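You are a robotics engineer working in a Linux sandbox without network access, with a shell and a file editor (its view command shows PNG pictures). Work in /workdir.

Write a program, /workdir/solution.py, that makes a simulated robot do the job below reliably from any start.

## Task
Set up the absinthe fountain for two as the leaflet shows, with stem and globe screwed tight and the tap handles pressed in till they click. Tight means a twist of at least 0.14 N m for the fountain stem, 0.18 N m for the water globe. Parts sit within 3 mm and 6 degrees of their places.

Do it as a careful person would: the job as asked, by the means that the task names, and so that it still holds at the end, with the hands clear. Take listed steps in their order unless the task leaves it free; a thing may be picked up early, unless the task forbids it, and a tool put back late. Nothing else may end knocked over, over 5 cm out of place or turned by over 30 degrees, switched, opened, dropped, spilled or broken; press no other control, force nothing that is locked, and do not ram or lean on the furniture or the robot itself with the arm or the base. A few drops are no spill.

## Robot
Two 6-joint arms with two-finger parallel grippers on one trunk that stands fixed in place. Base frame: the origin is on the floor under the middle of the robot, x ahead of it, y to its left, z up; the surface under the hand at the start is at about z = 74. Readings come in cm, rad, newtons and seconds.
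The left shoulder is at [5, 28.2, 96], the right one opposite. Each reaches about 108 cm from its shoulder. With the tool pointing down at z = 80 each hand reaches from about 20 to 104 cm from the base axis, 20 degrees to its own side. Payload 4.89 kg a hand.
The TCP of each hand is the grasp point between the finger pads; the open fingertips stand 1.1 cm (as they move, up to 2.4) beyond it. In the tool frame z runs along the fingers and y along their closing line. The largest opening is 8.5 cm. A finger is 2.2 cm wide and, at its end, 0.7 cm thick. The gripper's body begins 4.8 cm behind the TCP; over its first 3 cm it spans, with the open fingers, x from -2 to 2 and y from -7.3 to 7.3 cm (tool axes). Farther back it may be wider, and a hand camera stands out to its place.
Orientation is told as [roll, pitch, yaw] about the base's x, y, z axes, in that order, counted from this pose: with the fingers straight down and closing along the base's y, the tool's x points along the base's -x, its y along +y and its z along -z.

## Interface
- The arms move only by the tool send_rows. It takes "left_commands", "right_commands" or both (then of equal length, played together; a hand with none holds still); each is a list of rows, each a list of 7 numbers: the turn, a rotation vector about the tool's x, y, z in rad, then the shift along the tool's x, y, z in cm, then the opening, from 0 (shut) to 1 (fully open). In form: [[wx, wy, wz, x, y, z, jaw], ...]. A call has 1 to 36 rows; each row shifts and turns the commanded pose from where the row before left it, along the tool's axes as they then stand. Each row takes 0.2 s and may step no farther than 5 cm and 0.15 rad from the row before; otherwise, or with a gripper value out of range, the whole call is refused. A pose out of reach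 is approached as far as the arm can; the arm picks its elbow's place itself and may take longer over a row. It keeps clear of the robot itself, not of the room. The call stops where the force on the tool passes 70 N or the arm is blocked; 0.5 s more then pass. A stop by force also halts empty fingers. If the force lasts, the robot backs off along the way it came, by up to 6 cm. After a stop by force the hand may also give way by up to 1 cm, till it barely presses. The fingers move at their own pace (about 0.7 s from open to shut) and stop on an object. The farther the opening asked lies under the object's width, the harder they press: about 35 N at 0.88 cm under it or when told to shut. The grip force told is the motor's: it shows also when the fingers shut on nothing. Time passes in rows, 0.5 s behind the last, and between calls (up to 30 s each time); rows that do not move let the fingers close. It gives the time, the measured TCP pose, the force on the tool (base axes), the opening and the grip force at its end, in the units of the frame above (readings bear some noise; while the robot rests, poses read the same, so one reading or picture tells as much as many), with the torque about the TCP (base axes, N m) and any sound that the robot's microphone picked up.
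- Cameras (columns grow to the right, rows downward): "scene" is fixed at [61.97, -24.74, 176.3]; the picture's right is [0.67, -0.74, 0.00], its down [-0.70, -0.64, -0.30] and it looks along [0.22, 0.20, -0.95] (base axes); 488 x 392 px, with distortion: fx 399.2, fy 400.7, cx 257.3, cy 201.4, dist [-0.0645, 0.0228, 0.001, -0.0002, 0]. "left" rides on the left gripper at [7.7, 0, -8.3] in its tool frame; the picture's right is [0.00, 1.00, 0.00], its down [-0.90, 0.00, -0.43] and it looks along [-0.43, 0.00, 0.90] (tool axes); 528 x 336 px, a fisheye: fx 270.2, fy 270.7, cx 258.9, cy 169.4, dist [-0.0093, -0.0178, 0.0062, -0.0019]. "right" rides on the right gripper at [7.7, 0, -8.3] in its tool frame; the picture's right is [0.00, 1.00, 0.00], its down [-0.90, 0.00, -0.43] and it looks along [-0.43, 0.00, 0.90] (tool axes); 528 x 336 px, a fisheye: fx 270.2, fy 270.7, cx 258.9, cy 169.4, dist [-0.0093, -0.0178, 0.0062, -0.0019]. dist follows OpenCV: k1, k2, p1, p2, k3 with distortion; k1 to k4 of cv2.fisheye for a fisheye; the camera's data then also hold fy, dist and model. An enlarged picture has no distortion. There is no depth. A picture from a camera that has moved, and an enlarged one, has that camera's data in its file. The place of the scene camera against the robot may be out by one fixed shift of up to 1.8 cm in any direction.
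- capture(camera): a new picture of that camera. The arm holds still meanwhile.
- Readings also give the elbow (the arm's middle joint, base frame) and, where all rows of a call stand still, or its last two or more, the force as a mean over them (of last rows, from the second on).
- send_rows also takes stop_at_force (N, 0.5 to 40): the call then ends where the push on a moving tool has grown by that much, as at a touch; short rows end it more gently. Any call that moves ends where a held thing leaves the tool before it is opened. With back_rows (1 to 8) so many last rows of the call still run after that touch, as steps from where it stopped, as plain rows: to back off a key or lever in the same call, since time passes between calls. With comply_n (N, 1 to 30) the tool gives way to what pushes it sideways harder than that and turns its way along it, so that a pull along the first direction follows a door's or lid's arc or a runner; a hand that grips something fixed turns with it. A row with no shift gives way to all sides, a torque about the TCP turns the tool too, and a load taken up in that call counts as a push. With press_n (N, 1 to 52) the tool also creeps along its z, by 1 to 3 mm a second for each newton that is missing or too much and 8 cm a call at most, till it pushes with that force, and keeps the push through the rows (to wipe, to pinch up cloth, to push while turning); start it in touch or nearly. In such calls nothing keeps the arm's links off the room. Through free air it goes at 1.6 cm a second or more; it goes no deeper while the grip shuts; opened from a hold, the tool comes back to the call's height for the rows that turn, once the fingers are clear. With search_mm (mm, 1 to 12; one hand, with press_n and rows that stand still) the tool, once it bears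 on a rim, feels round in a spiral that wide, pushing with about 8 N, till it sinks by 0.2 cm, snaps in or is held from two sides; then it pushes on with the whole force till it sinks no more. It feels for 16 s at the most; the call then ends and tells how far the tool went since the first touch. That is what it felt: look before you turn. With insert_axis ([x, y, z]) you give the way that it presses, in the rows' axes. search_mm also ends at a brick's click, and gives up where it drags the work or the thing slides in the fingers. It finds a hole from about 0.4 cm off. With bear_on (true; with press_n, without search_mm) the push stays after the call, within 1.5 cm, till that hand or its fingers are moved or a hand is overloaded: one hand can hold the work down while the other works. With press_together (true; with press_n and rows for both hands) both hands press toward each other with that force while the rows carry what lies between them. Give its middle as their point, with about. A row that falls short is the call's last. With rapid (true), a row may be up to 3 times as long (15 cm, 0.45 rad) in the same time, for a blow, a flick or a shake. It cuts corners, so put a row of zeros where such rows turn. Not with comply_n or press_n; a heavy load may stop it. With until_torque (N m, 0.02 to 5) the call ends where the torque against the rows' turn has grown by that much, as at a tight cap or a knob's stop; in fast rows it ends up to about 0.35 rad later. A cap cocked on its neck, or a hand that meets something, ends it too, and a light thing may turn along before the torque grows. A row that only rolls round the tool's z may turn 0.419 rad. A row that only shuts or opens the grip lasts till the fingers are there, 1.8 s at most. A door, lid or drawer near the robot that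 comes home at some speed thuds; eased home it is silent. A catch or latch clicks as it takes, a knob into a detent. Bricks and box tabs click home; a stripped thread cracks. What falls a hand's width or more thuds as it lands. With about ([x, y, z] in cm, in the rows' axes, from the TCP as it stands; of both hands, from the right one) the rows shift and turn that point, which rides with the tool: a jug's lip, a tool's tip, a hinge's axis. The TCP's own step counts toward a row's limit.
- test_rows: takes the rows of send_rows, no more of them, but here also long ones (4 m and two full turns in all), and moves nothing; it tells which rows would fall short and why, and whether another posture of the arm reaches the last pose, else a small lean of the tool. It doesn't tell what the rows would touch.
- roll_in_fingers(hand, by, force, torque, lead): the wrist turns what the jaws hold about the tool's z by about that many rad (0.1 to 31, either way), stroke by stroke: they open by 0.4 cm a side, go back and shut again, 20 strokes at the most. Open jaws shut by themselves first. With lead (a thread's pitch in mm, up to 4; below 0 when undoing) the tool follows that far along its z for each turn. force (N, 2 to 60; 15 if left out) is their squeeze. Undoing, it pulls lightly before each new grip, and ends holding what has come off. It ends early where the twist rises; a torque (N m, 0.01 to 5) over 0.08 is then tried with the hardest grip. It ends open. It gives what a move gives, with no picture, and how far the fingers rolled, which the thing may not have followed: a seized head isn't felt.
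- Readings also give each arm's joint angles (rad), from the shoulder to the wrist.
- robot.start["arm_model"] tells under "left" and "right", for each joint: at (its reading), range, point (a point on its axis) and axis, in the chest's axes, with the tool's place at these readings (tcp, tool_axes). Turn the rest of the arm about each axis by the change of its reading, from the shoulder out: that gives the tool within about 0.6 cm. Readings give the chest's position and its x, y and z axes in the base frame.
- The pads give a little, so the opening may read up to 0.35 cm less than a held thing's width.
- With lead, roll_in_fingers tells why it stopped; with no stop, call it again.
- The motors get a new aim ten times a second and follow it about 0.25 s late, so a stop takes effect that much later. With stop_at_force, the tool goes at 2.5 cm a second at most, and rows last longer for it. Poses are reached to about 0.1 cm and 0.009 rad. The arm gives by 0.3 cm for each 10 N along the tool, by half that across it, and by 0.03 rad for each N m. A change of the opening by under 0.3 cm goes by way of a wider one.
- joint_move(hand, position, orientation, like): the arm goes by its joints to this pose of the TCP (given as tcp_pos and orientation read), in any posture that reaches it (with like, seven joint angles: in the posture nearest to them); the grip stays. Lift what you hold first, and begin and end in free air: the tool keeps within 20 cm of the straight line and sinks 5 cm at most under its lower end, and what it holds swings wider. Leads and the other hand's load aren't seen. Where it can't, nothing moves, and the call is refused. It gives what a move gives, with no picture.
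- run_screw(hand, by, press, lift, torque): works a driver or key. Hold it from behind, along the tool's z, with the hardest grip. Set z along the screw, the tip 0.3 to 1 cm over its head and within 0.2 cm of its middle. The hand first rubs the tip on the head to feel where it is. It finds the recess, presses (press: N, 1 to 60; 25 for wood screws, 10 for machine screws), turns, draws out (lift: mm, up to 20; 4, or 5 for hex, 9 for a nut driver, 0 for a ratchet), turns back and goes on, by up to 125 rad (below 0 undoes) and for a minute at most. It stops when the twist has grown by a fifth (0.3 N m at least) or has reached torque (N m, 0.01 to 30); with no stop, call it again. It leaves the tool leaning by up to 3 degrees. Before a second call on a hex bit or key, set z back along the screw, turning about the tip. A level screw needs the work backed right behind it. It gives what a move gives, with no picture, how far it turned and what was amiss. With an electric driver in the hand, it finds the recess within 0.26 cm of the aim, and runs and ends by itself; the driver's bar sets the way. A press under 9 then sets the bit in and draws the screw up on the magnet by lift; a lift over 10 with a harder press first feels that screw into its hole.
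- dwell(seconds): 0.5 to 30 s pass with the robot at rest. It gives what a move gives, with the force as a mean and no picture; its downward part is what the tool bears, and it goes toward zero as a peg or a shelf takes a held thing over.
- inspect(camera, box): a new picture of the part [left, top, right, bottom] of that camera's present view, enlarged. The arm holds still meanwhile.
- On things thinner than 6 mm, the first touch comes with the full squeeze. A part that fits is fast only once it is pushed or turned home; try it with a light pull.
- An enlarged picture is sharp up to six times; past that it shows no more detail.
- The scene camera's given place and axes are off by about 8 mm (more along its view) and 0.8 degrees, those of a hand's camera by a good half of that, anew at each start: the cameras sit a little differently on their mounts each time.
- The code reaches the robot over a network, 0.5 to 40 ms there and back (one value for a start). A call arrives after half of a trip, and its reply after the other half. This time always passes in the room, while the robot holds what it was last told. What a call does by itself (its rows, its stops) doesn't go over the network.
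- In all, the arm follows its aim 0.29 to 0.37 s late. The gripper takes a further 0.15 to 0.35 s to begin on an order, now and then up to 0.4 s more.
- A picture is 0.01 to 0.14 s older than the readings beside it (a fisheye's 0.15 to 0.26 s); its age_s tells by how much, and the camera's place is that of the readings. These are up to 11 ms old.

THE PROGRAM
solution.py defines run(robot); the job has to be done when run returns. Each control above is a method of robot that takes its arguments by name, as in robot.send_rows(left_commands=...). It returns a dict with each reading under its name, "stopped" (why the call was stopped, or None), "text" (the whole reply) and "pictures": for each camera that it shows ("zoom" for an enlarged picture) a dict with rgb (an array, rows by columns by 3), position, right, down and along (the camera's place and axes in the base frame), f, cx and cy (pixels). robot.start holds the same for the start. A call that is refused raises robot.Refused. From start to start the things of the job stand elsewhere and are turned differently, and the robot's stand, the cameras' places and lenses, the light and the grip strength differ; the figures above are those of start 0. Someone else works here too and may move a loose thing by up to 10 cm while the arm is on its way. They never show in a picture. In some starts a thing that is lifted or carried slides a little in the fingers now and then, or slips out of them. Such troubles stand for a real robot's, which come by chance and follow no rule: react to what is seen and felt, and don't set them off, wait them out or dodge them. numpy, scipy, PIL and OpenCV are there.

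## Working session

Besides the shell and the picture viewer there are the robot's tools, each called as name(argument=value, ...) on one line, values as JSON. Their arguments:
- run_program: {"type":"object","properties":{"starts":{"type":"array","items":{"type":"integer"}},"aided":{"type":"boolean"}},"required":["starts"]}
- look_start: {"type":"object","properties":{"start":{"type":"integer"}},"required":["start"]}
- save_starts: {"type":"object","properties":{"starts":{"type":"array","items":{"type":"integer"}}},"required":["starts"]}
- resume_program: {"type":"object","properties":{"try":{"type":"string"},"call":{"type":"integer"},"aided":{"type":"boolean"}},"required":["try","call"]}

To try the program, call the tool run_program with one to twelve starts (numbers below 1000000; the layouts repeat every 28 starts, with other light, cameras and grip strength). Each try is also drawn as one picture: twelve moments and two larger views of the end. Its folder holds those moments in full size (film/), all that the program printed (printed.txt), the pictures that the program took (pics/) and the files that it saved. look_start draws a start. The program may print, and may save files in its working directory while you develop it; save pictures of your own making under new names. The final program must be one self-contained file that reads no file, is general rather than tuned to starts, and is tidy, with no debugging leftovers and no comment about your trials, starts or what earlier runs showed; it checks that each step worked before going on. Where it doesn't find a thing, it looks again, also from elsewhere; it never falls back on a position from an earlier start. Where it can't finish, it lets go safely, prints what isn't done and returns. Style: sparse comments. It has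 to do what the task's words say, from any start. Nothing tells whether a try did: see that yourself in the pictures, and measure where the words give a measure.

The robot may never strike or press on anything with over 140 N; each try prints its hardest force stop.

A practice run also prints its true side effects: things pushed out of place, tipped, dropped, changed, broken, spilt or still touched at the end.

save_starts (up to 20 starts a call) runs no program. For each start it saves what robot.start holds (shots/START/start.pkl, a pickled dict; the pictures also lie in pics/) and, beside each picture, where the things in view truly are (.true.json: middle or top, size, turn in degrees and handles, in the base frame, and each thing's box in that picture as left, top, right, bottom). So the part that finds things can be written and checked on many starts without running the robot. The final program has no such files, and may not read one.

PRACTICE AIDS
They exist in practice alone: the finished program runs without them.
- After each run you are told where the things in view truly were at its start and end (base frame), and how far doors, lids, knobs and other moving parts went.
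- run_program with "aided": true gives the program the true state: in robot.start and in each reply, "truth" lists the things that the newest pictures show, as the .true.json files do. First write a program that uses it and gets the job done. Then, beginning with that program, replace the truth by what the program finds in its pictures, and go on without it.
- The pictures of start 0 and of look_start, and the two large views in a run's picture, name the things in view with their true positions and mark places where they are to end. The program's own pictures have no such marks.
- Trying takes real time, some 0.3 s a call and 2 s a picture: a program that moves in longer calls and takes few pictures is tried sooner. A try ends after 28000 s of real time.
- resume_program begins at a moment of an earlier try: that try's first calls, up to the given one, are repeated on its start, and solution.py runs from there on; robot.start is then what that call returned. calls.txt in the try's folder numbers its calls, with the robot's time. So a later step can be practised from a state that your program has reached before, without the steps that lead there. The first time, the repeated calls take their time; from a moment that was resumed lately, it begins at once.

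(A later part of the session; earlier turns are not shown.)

View /workdir/view/a.png

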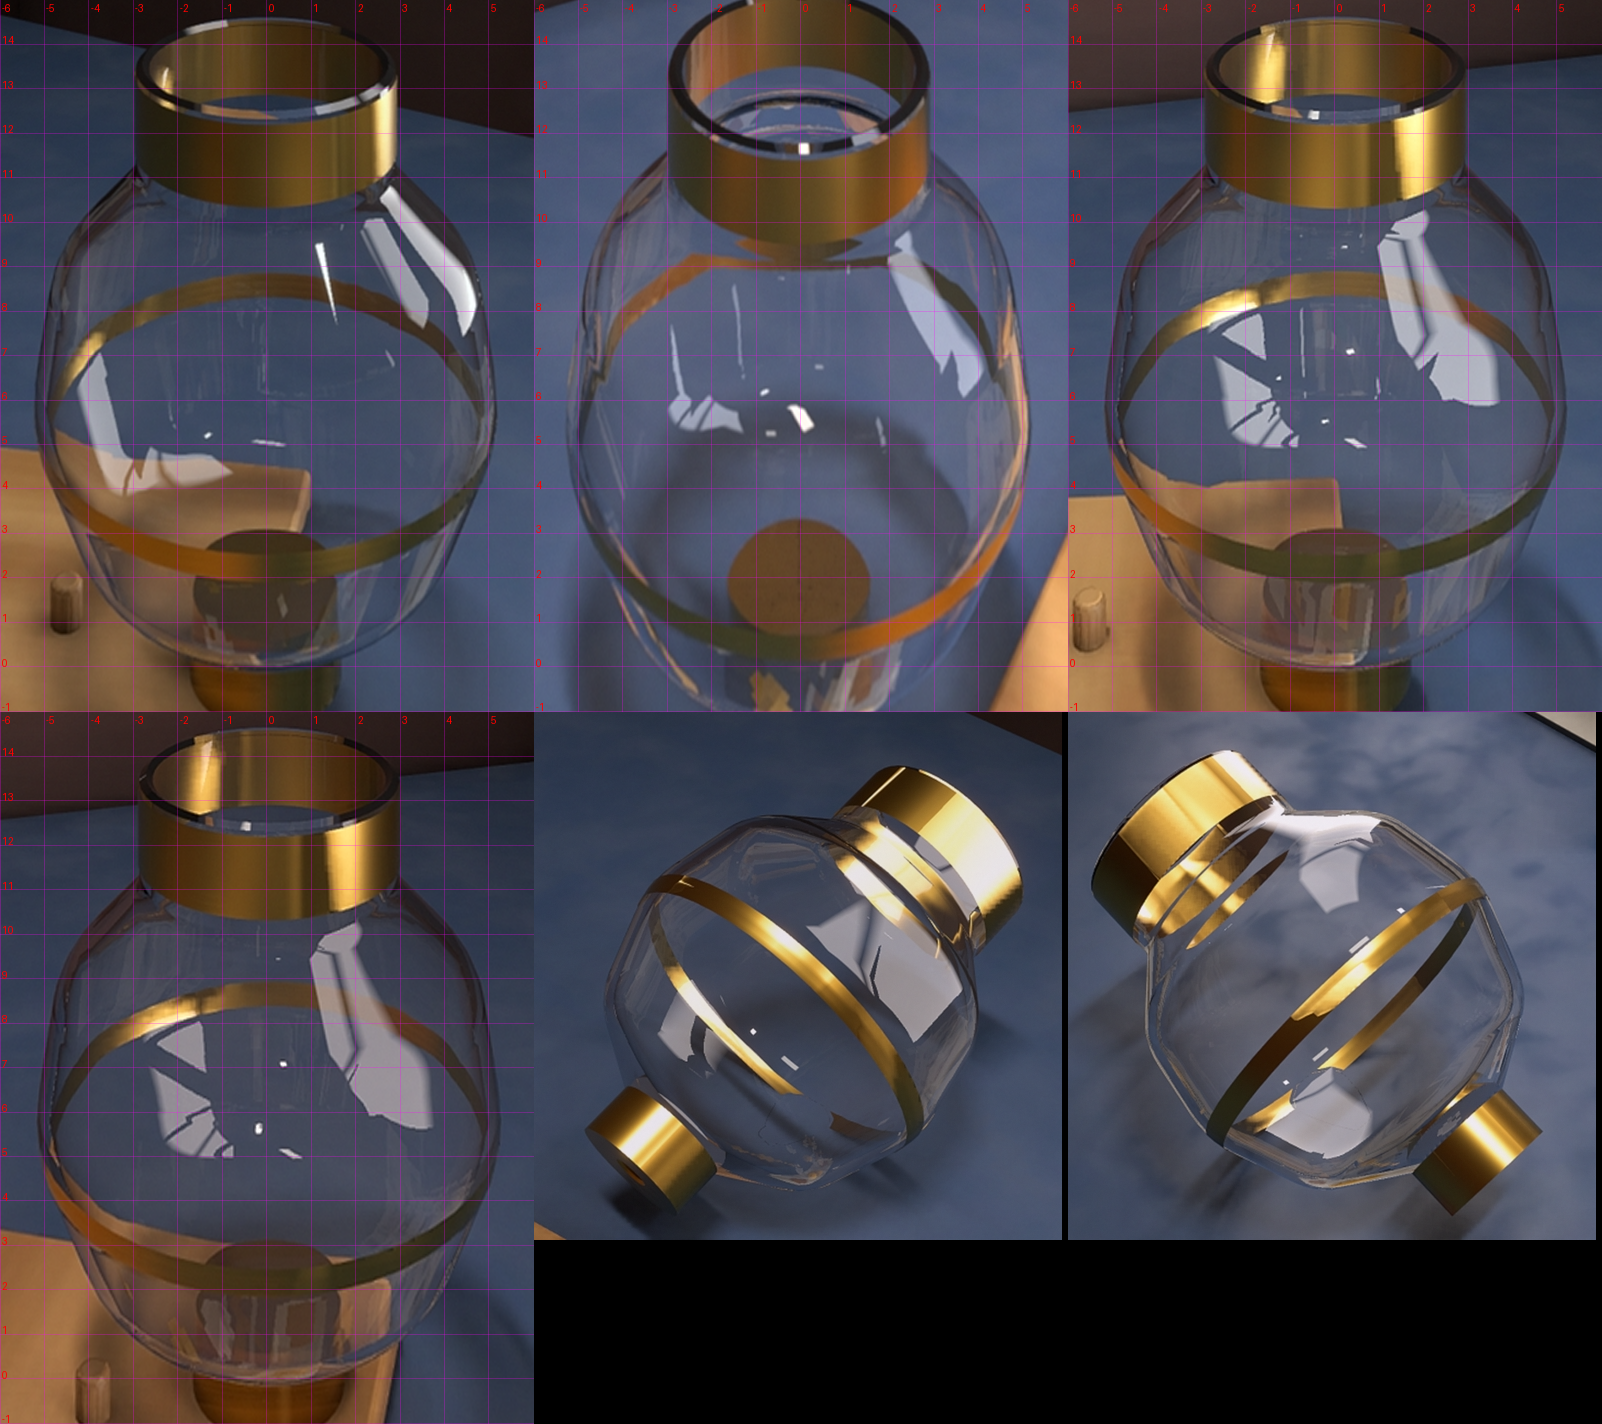

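```bash
cd /workdir; ls; ls src tools runs; wc -l src/*.py tools/*.py
```

```text
pics
runs
shots
solution.py
src
start0
tools
view
runs:
002_start0
003_start0
004_start0
005_start0
006_start0
007_start10
007_start11
007_start17
007_start4
008_start0
009_start0
009_start8
010_start1
010_start10
010_start11
010_start14
010_start17
010_start2
010_start3
010_start4
010_start6
010_start8

src:
a_geom.py
b_kin.py
c_cam.py
d_shapes.py
e_world.py
f_robot.py
g_vision.py
h_survey.py

tools:
dev.py
ex2.py
ex3.py
ex_head.py
mont.py
sheet.py
truth.py
  106 src/a_geom.py
   98 src/b_kin.py
  141 src/c_cam.py
  212 src/d_shapes.py
  168 src/e_world.py
  106 src/f_robot.py
  263 src/g_vision.py
   51 src/h_survey.py
   55 tools/dev.py
   36 tools/ex2.py
   26 tools/ex3.py
   43 tools/ex_head.py
   12 tools/mont.py
   12 tools/sheet.py
   14 tools/truth.py
 1343 total
```

```bash
cd /workdir; cat src/a_geom.py src/b_kin.py src/c_cam.py src/d_shapes.py
```

```text
"""Sets up the absinthe fountain for two. Lengths are in cm, poses are 4x4 matrices in the base frame."""
import itertools
import math

import cv2
import numpy as np
from scipy import ndimage, optimize
from scipy.sparse import csgraph
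from scipy.spatial import distance
from scipy.spatial.transform import Rotation

HANDS = ("left", "right")
UP = np.array([0.0, 0.0, 1.0])
TOOL_DOWN = np.diag([-1.0, 1.0, -1.0])
rad = math.radians


class Trouble(Exception):
    """A step did not work out."""


# ---------------------------------------------------------------- poses

def vec(*a):
    return np.array(a, float)


def norm(v):
    return float(np.linalg.norm(v))


def unit(v):
    return np.asarray(v, float) / np.linalg.norm(v, axis=-1, keepdims=True)


def wrap(a, period=2 * math.pi):
    return (a + period / 2) % period - period / 2


def rot(w):
    return cv2.Rodrigues(np.asarray(w, float))[0]


def rot_z(a):
    c, s = math.cos(a), math.sin(a)
    return np.array([[c, -s, 0], [s, c, 0], [0, 0, 1.0]])


def rotvec(R):
    return Rotation.from_matrix(R).as_rotvec()


def pose(p=(0, 0, 0), R=None):
    T = np.eye(4)
    T[:3, 3] = p
    if R is not None:
        T[:3, :3] = R
    return T


def inv(T):
    return pose(-T[:3, :3].T @ T[:3, 3], T[:3, :3].T)


def apply(T, P):
    return np.asarray(P, float) @ T[:3, :3].T + T[:3, 3]


def shifted(T, d):
    return pose(T[:3, 3] + d, T[:3, :3])


def turned(T, w, centre):
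    """T turned by the rotation vector w about a point."""
    R = rot(w)
    return pose(centre + R @ (T[:3, 3] - centre), R @ T[:3, :3])


def yaw_of(T):
    return math.atan2(T[1, 0], T[0, 0])


def tilt_of(T):
    return math.acos(np.clip(T[2, 2], -1, 1))


def heading(a):
    return vec(math.cos(a), math.sin(a), 0)


def tool_axes(azimuth, pitch, roll=0.0):
    """Fingers lean from straight down toward the azimuth by pitch; at roll 0 the camera trails below."""
    return rot_z(azimuth) @ rot([0, -pitch, 0]) @ TOOL_DOWN @ rot_z(roll)


def between(A, B, step, turn):
    """Poses on the straight way from A (left out) to B."""
    d = B[:3, 3] - A[:3, 3]
    w = rotvec(A[:3, :3].T @ B[:3, :3])
    n = max(1, math.ceil(norm(d) / step), math.ceil(norm(w) / turn))
    return [pose(A[:3, 3] + d * k / n, A[:3, :3] @ rot(w * k / n)) for k in range(1, n + 1)]


def tool_pose(reply, hand):
    R = Rotation.from_euler("xyz", reply[hand + "_orientation"]).as_matrix()
    return pose(reply[hand + "_tcp_pos"], R @ TOOL_DOWN)


# ---------------------------------------------------------------- the arm's kinematics and bulk

UPPER_ARM, FOREARM, WRIST, TOOL = 42.5, 39.22, 10.0, 24.21
SHOULDER_SIDE, WRIST_SIDE = 13.8, 13.4
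JOINT_RANGE = np.array([[-2.9, 2.9], [-1.6, 1.9], [0.14, 2.8], [-1.1, 4.7], [0.3, 2.85], [-3.02, 3.02]])
FULL_OPENING = 8.5


def side_of(hand):
    return 1 if hand == "left" else -1


def other(hand):
    return "right" if hand == "left" else "left"


def arm_foot(hand):
    return vec(6, 42 * side_of(hand), 96)


def arm_plane(bearing):
    u = np.stack([np.cos(bearing), np.sin(bearing), 0 * bearing], 1)
    return u, np.cross(UP, u)


def joints_for(hand, T):
    """Joint angles (n, 6) for tool poses, in the posture the robot starts in; nan where out of reach."""
    T = np.asarray(T).reshape(-1, 4, 4)
    s = side_of(hand)
    x, z = T[:, :3, 0], T[:, :3, 2]
    d = T[:, :3, 3] - TOOL * z - arm_foot(hand)
    with np.errstate(invalid="ignore", divide="ignore"):
        bearing = np.arctan2(d[:, 1], d[:, 0]) + s * np.arcsin(WRIST_SIDE / np.hypot(d[:, 0], d[:, 1]))
        u, n = arm_plane(bearing)
        a5 = unit(np.cross(z, n))
        r, h = ((d - WRIST * a5) * u).sum(1), d[:, 2] - WRIST * a5[:, 2]
        q3 = np.arccos((r * r + h * h - UPPER_ARM ** 2 - FOREARM ** 2) / (2 * UPPER_ARM * FOREARM))
        q2 = np.arctan2(r, h) - np.arctan2(FOREARM * np.sin(q3), UPPER_ARM + FOREARM * np.cos(q3))
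        q4 = wrap(q2 + q3 - np.arctan2(-a5[:, 2], (a5 * u).sum(1)) - 1.8) + 1.8
        q5 = math.pi / 2 + s * np.arcsin(np.clip((z * n).sum(1), -1, 1))
        q6 = s * np.arctan2((np.cross(a5, x) * z).sum(1), -(a5 * x).sum(1))
    return np.stack([-s * bearing, q2, q3, q4, q5, q6], 1)


def joint_room(q):
    """How far joint angles are from their nearest limit; negative if out of range."""
    return np.nan_to_num(np.minimum(q - JOINT_RANGE[:, 0], JOINT_RANGE[:, 1] - q), nan=-1).min(-1)


def arm_at(hand, q):
    """Tool poses (n, 4, 4) and the centres of the balls that fill the arm (n, m, 3)."""
    s, foot = side_of(hand), arm_foot(hand)
    u, n = arm_plane(-s * q[:, 0])
    sin, cos = (lambda a: np.sin(a)[:, None]), (lambda a: np.cos(a)[:, None])
    elbow = foot + UPPER_ARM * (sin(q[:, 1]) * u + cos(q[:, 1]) * UP)
    w1 = elbow + FOREARM * (sin(q[:, 1] + q[:, 2]) * u + cos(q[:, 1] + q[:, 2]) * UP)
    t = q[:, 1] + q[:, 2] - q[:, 3]
    a5 = cos(t) * u - sin(t) * UP
    z = sin(q[:, 4]) * np.cross(n, a5) - s * cos(q[:, 4]) * n
    x = -cos(q[:, 5]) * a5 + s * sin(q[:, 5]) * np.cross(z, a5)
    w2 = w1 - s * WRIST_SIDE * n
    w3 = w2 + WRIST * a5
    T = np.tile(np.eye(4), (len(q), 1, 1))
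    T[:, :3] = np.stack([x, np.cross(z, x), z, w3 + TOOL * z], 2)
    inward = -s * n
    balls = [w1 + (elbow - w1) * k / 8 for k in range(8)]
    balls += [w1 - 2 * inward, w1 + 6.5 * inward, w2, w2 - 2.5 * a5, w2 + 5 * a5, w3, w3 - 2.5 * z, w3 + 4.5 * z]
    balls += [elbow + k * inward for k in (0, 7, 14.5)]
    balls += [elbow + (foot - elbow) * k / 7 + SHOULDER_SIDE * inward for k in range(1, 6)]
    return T, np.stack(balls, 1)


ARM_RADII = np.array([4.5] * 6 + [5, 5.8] + [4.6] * 8 + [6.4] * 3 + [5.8] * 5)


def fingertip(opening):
    """How far the fingertips stand beyond the TCP."""
    return 2.43 - 5.715 + math.sqrt(5.715 ** 2 - (opening / 2 - 0.55) ** 2)


def gripper_balls(opening):
    """Rows of x, y, z, radius in the tool frame; the first PAD_BALLS are the pads and their backs."""
    a, tip = opening / 2, fingertip(opening)
    pad = [(x, a + 0.33, tip - 0.33 - z, 0.33) for x in (-0.77, 0, 0.77) for z in (0, 1, 2, 3.1)]
    pad += [(0, a + 0.7, tip - z, 0.7) for z in (1.3, 2.4, 3.5)]
    inner, outer = vec(a + 0.7, tip - 4.5), vec(a + 2.6, tip - 5.1)
    knuckle = vec(5.8 + 0.2 * a, -6.5 - 0.45 * a)
    links = [inner, (inner + outer) / 2, outer, (outer + knuckle) / 2, knuckle, 0.6 * inner + 0.4 * vec(1.3, -8)]
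    links = [(x, y, z, 0.85) for y, z in links for x in (-1, 1)] + [(0, 1.8, -7.6, 2), (0, 3.6, -9, 2)]
    body = [(0, 0, -6.7, 1.85), (2.7, 0, -10.7, 1.2), (7.9, 0, -10.2, 2), (5.2, 0, -11.5, 1.1), (0, 0, -12.3, 3.9),
            (0, 0, -16, 4), (-4.7, 0, -9.6, 2), (-4.7, 0, -11.3, 2)]
    mirror = [1, -1, 1, 1]
    return np.vstack([pad, np.multiply(pad, mirror), links, np.multiply(links, mirror), body])


PAD_BALLS = 30


# ---------------------------------------------------------------- cameras

MOUNT = pose((7.7, 0, -8.35), rot([-0.3487, -0.3492, 1.5424]))


class View:
    """A picture with its lens and the camera's pose (x right, y down, z along)."""

    def __init__(self, picture, camera, tool=None):
        self.rgb = np.ascontiguousarray(picture["rgb"])
        self.camera, self.tool, self.opening = camera, tool, FULL_OPENING
        self.f = vec(picture["f"], picture.get("fy") or picture["f"])
        self.c = vec(picture["cx"], picture["cy"]) - 0.5
        self.model = picture.get("model")
        self.dist = picture.get("dist")
        axes = np.column_stack([picture["right"], picture["down"], picture["along"]])
        self.told = pose(picture["position"], Rotation.from_matrix(axes).as_matrix())
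        self.T = self.told
        self.size = vec(self.rgb.shape[1], self.rgb.shape[0])
        self.others, self.layers = [], {}

    def lens(self, Q):
        if self.model == "fisheye":
            r = np.maximum(np.hypot(Q[..., 0], Q[..., 1]), 1e-9)
            t = np.arctan2(r, Q[..., 2])
            t2 = np.minimum(t * t, 1.7)
            k = self.dist
            xy = Q[..., :2] * (t * (1 + t2 * (k[0] + t2 * (k[1] + t2 * (k[2] + t2 * k[3])))) / r)[..., None]
        else:
            xy = Q[..., :2] / np.maximum(Q[..., 2:], 1e-3)
            if self.model == "radial":
                k1, k2, p1, p2, k3 = self.dist
                x, y = xy[..., 0], xy[..., 1]
                r2 = np.minimum(x * x + y * y, 1.0)
                g = 1 + r2 * (k1 + r2 * (k2 + r2 * k3))
                xy = np.stack([x * g + 2 * p1 * x * y + p2 * (r2 + 2 * x * x),
                               y * g + 2 * p2 * x * y + p1 * (r2 + 2 * y * y)], -1)
        return xy * self.f + self.c

    def project(self, P, T=None):
        T = self.T if T is None else T
        return self.lens((np.asarray(P, float) - T[:3, 3]) @ T[:3, :3])

    def rays(self, uv):
        uv = np.asarray(uv, float)
        guess = (uv - self.c) / self.f
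        for _ in range(8):
            if self.model == "fisheye":
                t = np.maximum(np.linalg.norm(guess, axis=-1, keepdims=True), 1e-9)
                Q = np.concatenate([guess / t * np.sin(t), np.cos(t)], -1)
            else:
                Q = np.concatenate([guess, np.ones_like(guess[..., :1])], -1)
            guess = guess + (uv - self.lens(Q)) / self.f
        return unit(Q) @ self.T[:3, :3].T

    def on_plane(self, uv, z):
        d = self.rays(uv)
        return self.T[:3, 3] + d * ((z - self.T[2, 3]) / np.minimum(d[..., 2:], -1e-6))

    def inside(self, uv, margin=0):
        return ((uv >= margin) & (uv <= self.size - 1 - margin)).all(-1)

    def scale(self, P):
        """Pixels to the cm at a point."""
        return self.f[0] / norm(P - self.T[:3, 3])

    def layer(self, make, *args):
        if (make, args) not in self.layers:
            self.layers[make, args] = make(self, *args)
        return self.layers[make, args]

    def pixels(self, uv):
        """Flat pixel numbers, and whether the room shows there."""
        u, v = (np.clip(uv[..., k] + 0.5, 0, self.size[k] - 1).astype(np.int32) for k in (0, 1))
        at = v * self.rgb.shape[1] + u
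        return at, self.layer(open_sight).ravel()[at]


def open_sight(view):
    """False where the robot's own bulk or the picture's rim hides the room."""
    mask = np.ones(view.rgb.shape[:2], np.uint8)
    balls = list(view.others)
    if view.tool is not None:
        own = gripper_balls(view.opening)[:-8]
        own = np.vstack([own, [(0, 0, -6.7, 1.85)]])
        groups = [own[k:k + PAD_BALLS // 2] for k in (0, PAD_BALLS // 2)] + [b[None] for b in own[PAD_BALLS:]]
        balls += [(apply(view.tool, g[:, :3]), g[:, 3] + (0.12 if len(g) > 1 else 0.4)) for g in groups]
    around = ring(1, 0, 0.4)[0] @ view.T[:3, :3].T
    for centres, radii in balls:
        centres = np.atleast_2d(centres)
        if (unit(centres - view.T[:3, 3]) @ view.T[:3, 2]).min() > 0.3:
            rim = view.project((centres[:, None] + np.reshape(radii, (-1, 1, 1)) * around).reshape(-1, 3))
            cv2.fillConvexPoly(mask, cv2.convexHull(rim.round().astype(np.int32)), 0)
    if view.model == "fisheye":
        y, x = np.indices(mask.shape)
        mask[np.hypot(x - view.c[0], y - view.c[1]) > view.f[0]] = 0
    mask[:2] = mask[-2:] = mask[:, :2] = mask[:, -2:] = 0
    return mask.astype(bool)


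def smooth(view, blur):
    return cv2.GaussianBlur(np.log(view.rgb.astype(np.float32) + 25), (0, 0), blur)


def blueness(view):
    L = view.layer(smooth, 1.0)
    return L[..., 2] - L[..., 0]


def table_blue(view):
    L, blue = view.layer(smooth, 1.0), view.layer(blueness)
    return (blue > 0.14) & (L[..., 1] - L[..., 0] < 0.62 * blue)


def slopes(view):
    """Strength and direction of the edges."""
    L = view.layer(smooth, 1.0)
    gx, gy = cv2.Sobel(L, -1, 1, 0) / 8, cv2.Sobel(L, -1, 0, 1) / 8
    c, s = (gx * gx - gy * gy).mean(2), 2 * (gx * gy).mean(2)
    return np.hypot(c, s) ** 0.5, np.arctan2(s, c) / 2


def edge_maps(view, slop):
    """For eight directions: how clearly such an edge passes within slop pixels, less the clutter there."""
    strength, angle = view.layer(slopes)
    y, x = np.indices(strength.shape, np.float32)
    dx, dy = np.cos(angle), np.sin(angle)
    beside = np.maximum(*(cv2.remap(strength, x + k * dx, y + k * dy, cv2.INTER_LINEAR) for k in (-1, 1)))
    crest = np.clip((strength - 0.008) / 0.04, 0, 1) * (strength >= 0.97 * beside)
    disc = cv2.getStructuringElement(cv2.MORPH_ELLIPSE, (2 * slop + 1,) * 2)
    maps = np.stack([cv2.GaussianBlur(cv2.dilate(crest * np.maximum(np.cos(2 * angle - k * math.pi / 4), 0) ** 2, disc),
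                                      (0, 0), 0.5 + 0.3 * slop) for k in range(8)], -1)
    return (100 * (maps - 0.6 * maps.mean(-1, keepdims=True))).astype(np.int8).reshape(-1, 8)


def bare_table(view, slop):
    """Pixels that plainly show the table, and nothing else within slop pixels."""
    bare = view.layer(table_blue) & (view.layer(slopes)[0] < 0.035)
    return cv2.erode(bare.astype(np.uint8), np.ones((2 * slop + 1,) * 2, np.uint8)).astype(bool).ravel()


# ---------------------------------------------------------------- shapes

def polygon_distance(P, corners):
    e = np.roll(corners, -1, 0) - corners
    dx, dy = P[:, :1] - corners[:, 0], P[:, 1:2] - corners[:, 1]
    t = np.clip((dx * e[:, 0] + dy * e[:, 1]) / (e * e).sum(1), 0, 1)
    d = np.sqrt(((dx - t * e[:, 0]) ** 2 + (dy - t * e[:, 1]) ** 2).min(1))
    crossed = ((dy < 0) != (dy < e[:, 1])) & ((dx * e[:, 1] < dy * e[:, 0]) == (e[:, 1] > 0))
    return np.where(crossed.sum(1) % 2, -d, d)


def along(path, step):
    """Evenly spread points on a polyline, with its directions there."""
    path = np.asarray(path, float)
    e = np.diff(path, axis=0)
    s = np.r_[0, np.cumsum(np.linalg.norm(e, axis=1))]
    n = max(1, round(s[-1] / step))
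    at = (np.arange(n) + 0.5) * s[-1] / n
    k = np.searchsorted(s, at) - 1
    return path[k] + unit(e[k]) * (at - s[k])[:, None], unit(e[k])


def ring(r, z, step, x=0.0):
    a = np.linspace(0, 2 * math.pi, max(8, round(2 * math.pi * r / step)), endpoint=False)
    return np.c_[x + r * np.cos(a), r * np.sin(a), z + 0 * a], np.c_[-np.sin(a), np.cos(a), 0 * a]


def loop(corners, z):
    return [(x, y, z) for x, y in [*corners, corners[0]]]


def rectangle(x0, x1, y0, y1):
    return [(x0, y0), (x1, y0), (x1, y1), (x0, y1)]


def mirrored(half):
    return [(x, -y) for x, y in half] + half[::-1]


class Lathe:
    """A profile of (radius, height) turned about z. rings: its sharp edges and markings."""

    def __init__(self, profile, rings=(), at=None):
        self.profile, self.rings = np.array(profile, float), rings
        self.at = np.eye(4) if at is None else at
        self.section = np.vstack([self.profile, self.profile[::-1] * [-1, 1]])
        r, (z0, z1) = self.profile[:, 0].max(), self.profile[[0, -1], 1]
        self.box = vec((-r, -r, z0), (r, r, z1))

    def distance(self, P):
        return polygon_distance(np.c_[np.hypot(P[:, 0], P[:, 1]), P[:, 2]], self.section)

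    def skin(self, step):
        rz = np.vstack([along(self.profile, step)[0], self.profile[[0, self.profile[:, 0].argmax(), -1]]])
        return np.vstack([ring(r, z, step)[0] for r, z in rz])

    def edges(self, eye, step):
        out = [ring(r, z, step) for r, z in self.rings]
        rz, d = along(self.profile, step)
        with np.errstate(divide="ignore", invalid="ignore"):
            c = (d[:, 1] * rz[:, 0] - d[:, 0] * (rz[:, 1] - eye[2])) / (d[:, 1] * math.hypot(eye[0], eye[1]))
        keep = np.abs(c) < 0.97
        for sign in (1, -1):
            a = math.atan2(eye[1], eye[0]) + sign * np.arccos(c[keep])
            out.append(tuple(np.c_[v[keep, 0] * np.cos(a), v[keep, 0] * np.sin(a), v[keep, 1]] for v in (rz, d)))
        return out


class Prism:
    """An outline drawn up along z."""

    def __init__(self, corners, z0, z1, at=None, edged=True):
        self.corners, self.z0, self.z1, self.edged = np.array(corners, float), z0, z1, edged
        self.at = np.eye(4) if at is None else at
        self.box = vec((*self.corners.min(0), z0), (*self.corners.max(0), z1))

    def distance(self, P):
        flat, high = polygon_distance(P, self.corners), np.maximum(self.z0 - P[:, 2], P[:, 2] - self.z1)
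        return np.hypot(np.maximum(flat, 0), np.maximum(high, 0)) + np.minimum(np.maximum(flat, high), 0)

    def skin(self, step):
        levels = (self.z0, self.z1) if self.z1 - self.z0 > 0.3 else (self.z0,)
        return np.vstack([part for z in levels for part in (along(loop(self.corners, z), step)[0],
                                                           loop(self.corners, z))])

    def edges(self, eye, step):
        if not self.edged:
            return []
        if self.z1 - self.z0 < 0.3:
            return [along(loop(self.corners, (self.z0 + self.z1) / 2), step)]
        out = [along(loop(self.corners, z), step) for z in (self.z0, self.z1)]
        if len(self.corners) == 4:
            out += [along([(x, y, self.z0), (x, y, self.z1)], step) for x, y in self.corners]
        return out


class Shape:
    """Solids and drawn lines. turns: how many turns about z look alike (0: all); core: where it plainly shows."""

    def __init__(self, solids, lines=(), turns=1, step=0.5, core=None):
        self.solids, self.lines, self.turns, self.step, self.core = solids, lines, turns, step, core
        self.skin = np.vstack([apply(s.at, s.skin(2.5 * step)) for s in solids])
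        self.box = vec(self.skin.min(0), self.skin.max(0))
        self.middle = self.box.mean(0)
        self.radius = np.linalg.norm(self.skin - self.middle, axis=1).max()
        self.sketches = {}

    def distance(self, P, limit):
        """Signed distance from the surface; beyond limit only a lower bound."""
        best = np.full(len(P), np.inf)
        for s in self.solids:
            Q = (P - s.at[:3, 3]) @ s.at[:3, :3]
            d = np.maximum(s.box[0] - Q, Q - s.box[1]).max(1)
            near = d < limit
            if near.any():
                d[near] = s.distance(Q[near])
            best = np.minimum(best, d)
        return best

    def edges(self, eye, step=None):
        """Points and directions of the edges and outlines that show from eye, in the shape's frame."""
        step = step or self.step
        parts = [along(line, step) for line in self.lines]
        for s in self.solids:
            parts += [(apply(s.at, p), d @ s.at[:3, :3].T) for p, d in s.edges(apply(inv(s.at), eye), step)]
        P, D = np.vstack([p for p, _ in parts]), np.vstack([d for _, d in parts])
        ways = np.geomspace(0.12, min(2 * self.radius, 16), 14)
        probes = P[:, None] + unit(eye - P)[:, None] * ways[:, None]
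        seen = (self.distance(probes.reshape(-1, 3), 0.01).reshape(len(P), -1) > -0.025).all(1)
        return P[seen], D[seen]


def rod(r, x0, x1, z):
    return Lathe([(r, x0), (r, x1)], at=pose((0, 0, z), rot([0, math.pi / 2, 0])))


def block(length, width, height, **more):
    return Shape([Prism(rectangle(-length / 2, length / 2, -width / 2, width / 2), 0, height)], **more)


def quarter(x, y, r, start):
    return [(x + r * math.cos(a), y + r * math.sin(a)) for a in np.linspace(start, start - math.pi / 2, 5)]


TABLE_Z = 74.0
COASTER_X, COASTER_Z, HUB_Z, HUB_STUD = 9.7, 1.85, 4.0, 1.2
STEM_Z, STEM_STUD = 15.1, 3.2
BAR_Z, SOCKET_X, PIN = 2.2, 6.5, 1.6
GLOBE_Z, BASKET_DEPTH, BASKET_Z, LID_PLUG = 13.5, 3.05, 3.9, 0.6
GLASS_Z, SPOON_Z, SPOON_OFFSET, SUGAR = 10.6, 0.2, 2.65, 1.6

SHAPES = {
    "base": Shape([
        Prism(mirrored(quarter(-11.8, 2.8, 2.7, math.pi) + quarter(9.5, 0.5, 5, math.pi / 2)), 0, 1.8),
        Lathe([(3.4, 1.8), (3.4, 2.1), (1.58, 3), (1.2, HUB_Z)], [(3.4, 2.1), (1.58, 3), (1.2, HUB_Z)]),
        Lathe([(0.37, HUB_Z), (0.37, HUB_Z + HUB_STUD)]),
        *[Lathe([(2.9, 1.8), (2.9, COASTER_Z)], [(2.9, COASTER_Z)], pose((x, 0, 0))) for x in (-COASTER_X, COASTER_X)],
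    ], step=0.7),
    "stem": Shape([
        Lathe([(1.2, 0), (1.2, 1.4), (0.8, 2.2), (1.28, 5.1), (0.8, 9.3), (0.8, 10.2), (1.17, 10.8), (1.17, STEM_Z)],
              [(1.2, 0), (1.17, STEM_Z)]),
        Lathe([(0.37, STEM_Z), (0.37, STEM_Z + STEM_STUD)], [(0.3, STEM_Z + STEM_STUD)]),
    ], turns=0, step=0.4),
    "bar": Shape([
        Lathe([(1.8, 0), (1.8, BAR_Z)], [(1.8, 0), (1.8, BAR_Z), (0.46, BAR_Z)]),
        *[Lathe([(1, 0), (1, BAR_Z)], [(1, 0), (1, BAR_Z), (0.66, BAR_Z)], pose((x, 0, 0)))
          for x in (-SOCKET_X, SOCKET_X)],
        rod(0.49, -5.6, 5.6, 1.32), rod(0.36, 7.4, 9.5, 1.33), rod(0.36, -9.5, -7.4, 1.33),
        *[Lathe([(0.36, 0), (0.36, 1.2)], at=pose((x, 0, 0))) for x in (-COASTER_X, COASTER_X)],
    ], turns=2, step=0.4),
    "handle": Shape([
        Lathe([(0.46, 0), (0.55, 0.15), (0.55, PIN)], [(0.46, 0)]),
        Lathe([(0.85, PIN), (0.85, 1.9), (0.4, 2.1)], [(0.85, PIN), (0.85, 1.9)]),
        Prism(rectangle(-1.27, 1.27, -0.24, 0.24), 2.1, 3.77),
    ], turns=2, step=0.22),
    "globe": Shape([
        Lathe([(1.5, 0), (1.5, 1.5)], [(1.5, 0), (1.5, 1.5)]),
        Lathe([(1.5, 1.5), (3.8, 3), (5.1, 6), (4.8, 9), (3.3, 11.5)], [(5, 5.5)]),
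        Lathe([(3.4, 11.5), (3.4, GLOBE_Z)], [(3.4, 11.5), (3.4, GLOBE_Z), (2.6, GLOBE_Z)]),
    ], turns=0, step=0.6, core=[(0, 0, 0.7), (3.3, 0, 12.5), (-3.3, 0, 12.5), (0, 3.3, 12.5), (0, -3.3, 12.5)]),
    "basket": Shape([
        Lathe([(2.45, 0), (2.45, BASKET_DEPTH)], [(2.45, 0)]),
        Lathe([(2.9, BASKET_DEPTH), (2.9, BASKET_Z)], [(2.9, BASKET_DEPTH), (2.9, BASKET_Z), (2.15, BASKET_Z)]),
    ], turns=0),
    "lid": Shape([
        Lathe([(2.1, 0), (2.1, LID_PLUG)]),
        Lathe([(2.9, LID_PLUG), (2.9, 0.9), (1, 1.9), (0.5, 2), (0.5, 2.4), (0.9, 2.7), (0.9, 3.6), (0.5, 4)],
              [(2.9, LID_PLUG), (2.9, 0.9), (0.9, 2.7), (0.9, 3.6), (0.5, 4)]),
    ], turns=0, step=0.4),
    "glass": Shape([
        Lathe([(2.55, 0), (2.55, 0.3), (0.75, 0.9), (0.75, 2.3), (1.9, 3.7), (2.9, GLASS_Z)],
              [(2.55, 0.15), (2.9, GLASS_Z)]),
    ], turns=0, core=[(0, 0, 2.5), (0, 0, 4), (2.4, 0, 9), (-2.4, 0, 9), (0, 2.4, 9), (0, -2.4, 9)]),
    "spoon": Shape([
        Prism(mirrored([(-6.95, 1), (-6.75, 1.45), (-6.25, 1.7), (-0.5, 1.7), (1, 0.58), (1.01, 0.39), (6.6, 0.63),
                        (6.96, 0.3)]), 0, SPOON_Z),
    ], [loop(rectangle(x, x + 1.2, y - 0.15, y + 0.15), SPOON_Z)
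        for x, ys in ((-4.62, (-0.8, 0, 0.8)), (-2.82, (-0.8, 0, 0.8)), (-1.12, (-0.4, 0.4))) for y in ys], step=0.45),
    "sugar": block(SUGAR, SUGAR, SUGAR, turns=4, step=0.25),
    "board": Shape([Prism(rectangle(-10.5, 10.5, -5, 5), 0, 1.2)]
                   + [Lathe([(0.33, 1.2), (0.33, 2.2)], at=pose((x, 0, 0))) for x in (-6.5, 5)], step=1),
    "drying block": block(10.4, 4.8, 2, turns=2, step=0.7),
    "spoon rest": Shape([Prism(rectangle(x - 0.5, x + 0.5, -5.5, 5.5), 0, 1.2) for x in (-3.75, 3.75)]
                        + [Prism(rectangle(-3.25, 3.25, -1.3, 1.3), 0, 0.5)], turns=2, step=0.7),
    "leaflet": Shape([
        Prism([(0, 0), (19.3, 0), (16, 26.5), (15.3, 26.5)], -21.4, 21.4, pose(R=vec((0, 0, 1), (1, 0, 0), (0, 1, 0))),
              edged=False),
    ], [[(-21, 0, 0), (21, 0, 0), (21, 15.3, 26.5), (-21, 15.3, 26.5), (-21, 0, 0)]], step=1.5,
        core=[(x, 0.577 * z, z) for z in (1, 9) for x in (-20, 20, 0, -10, 10)]),
}
```

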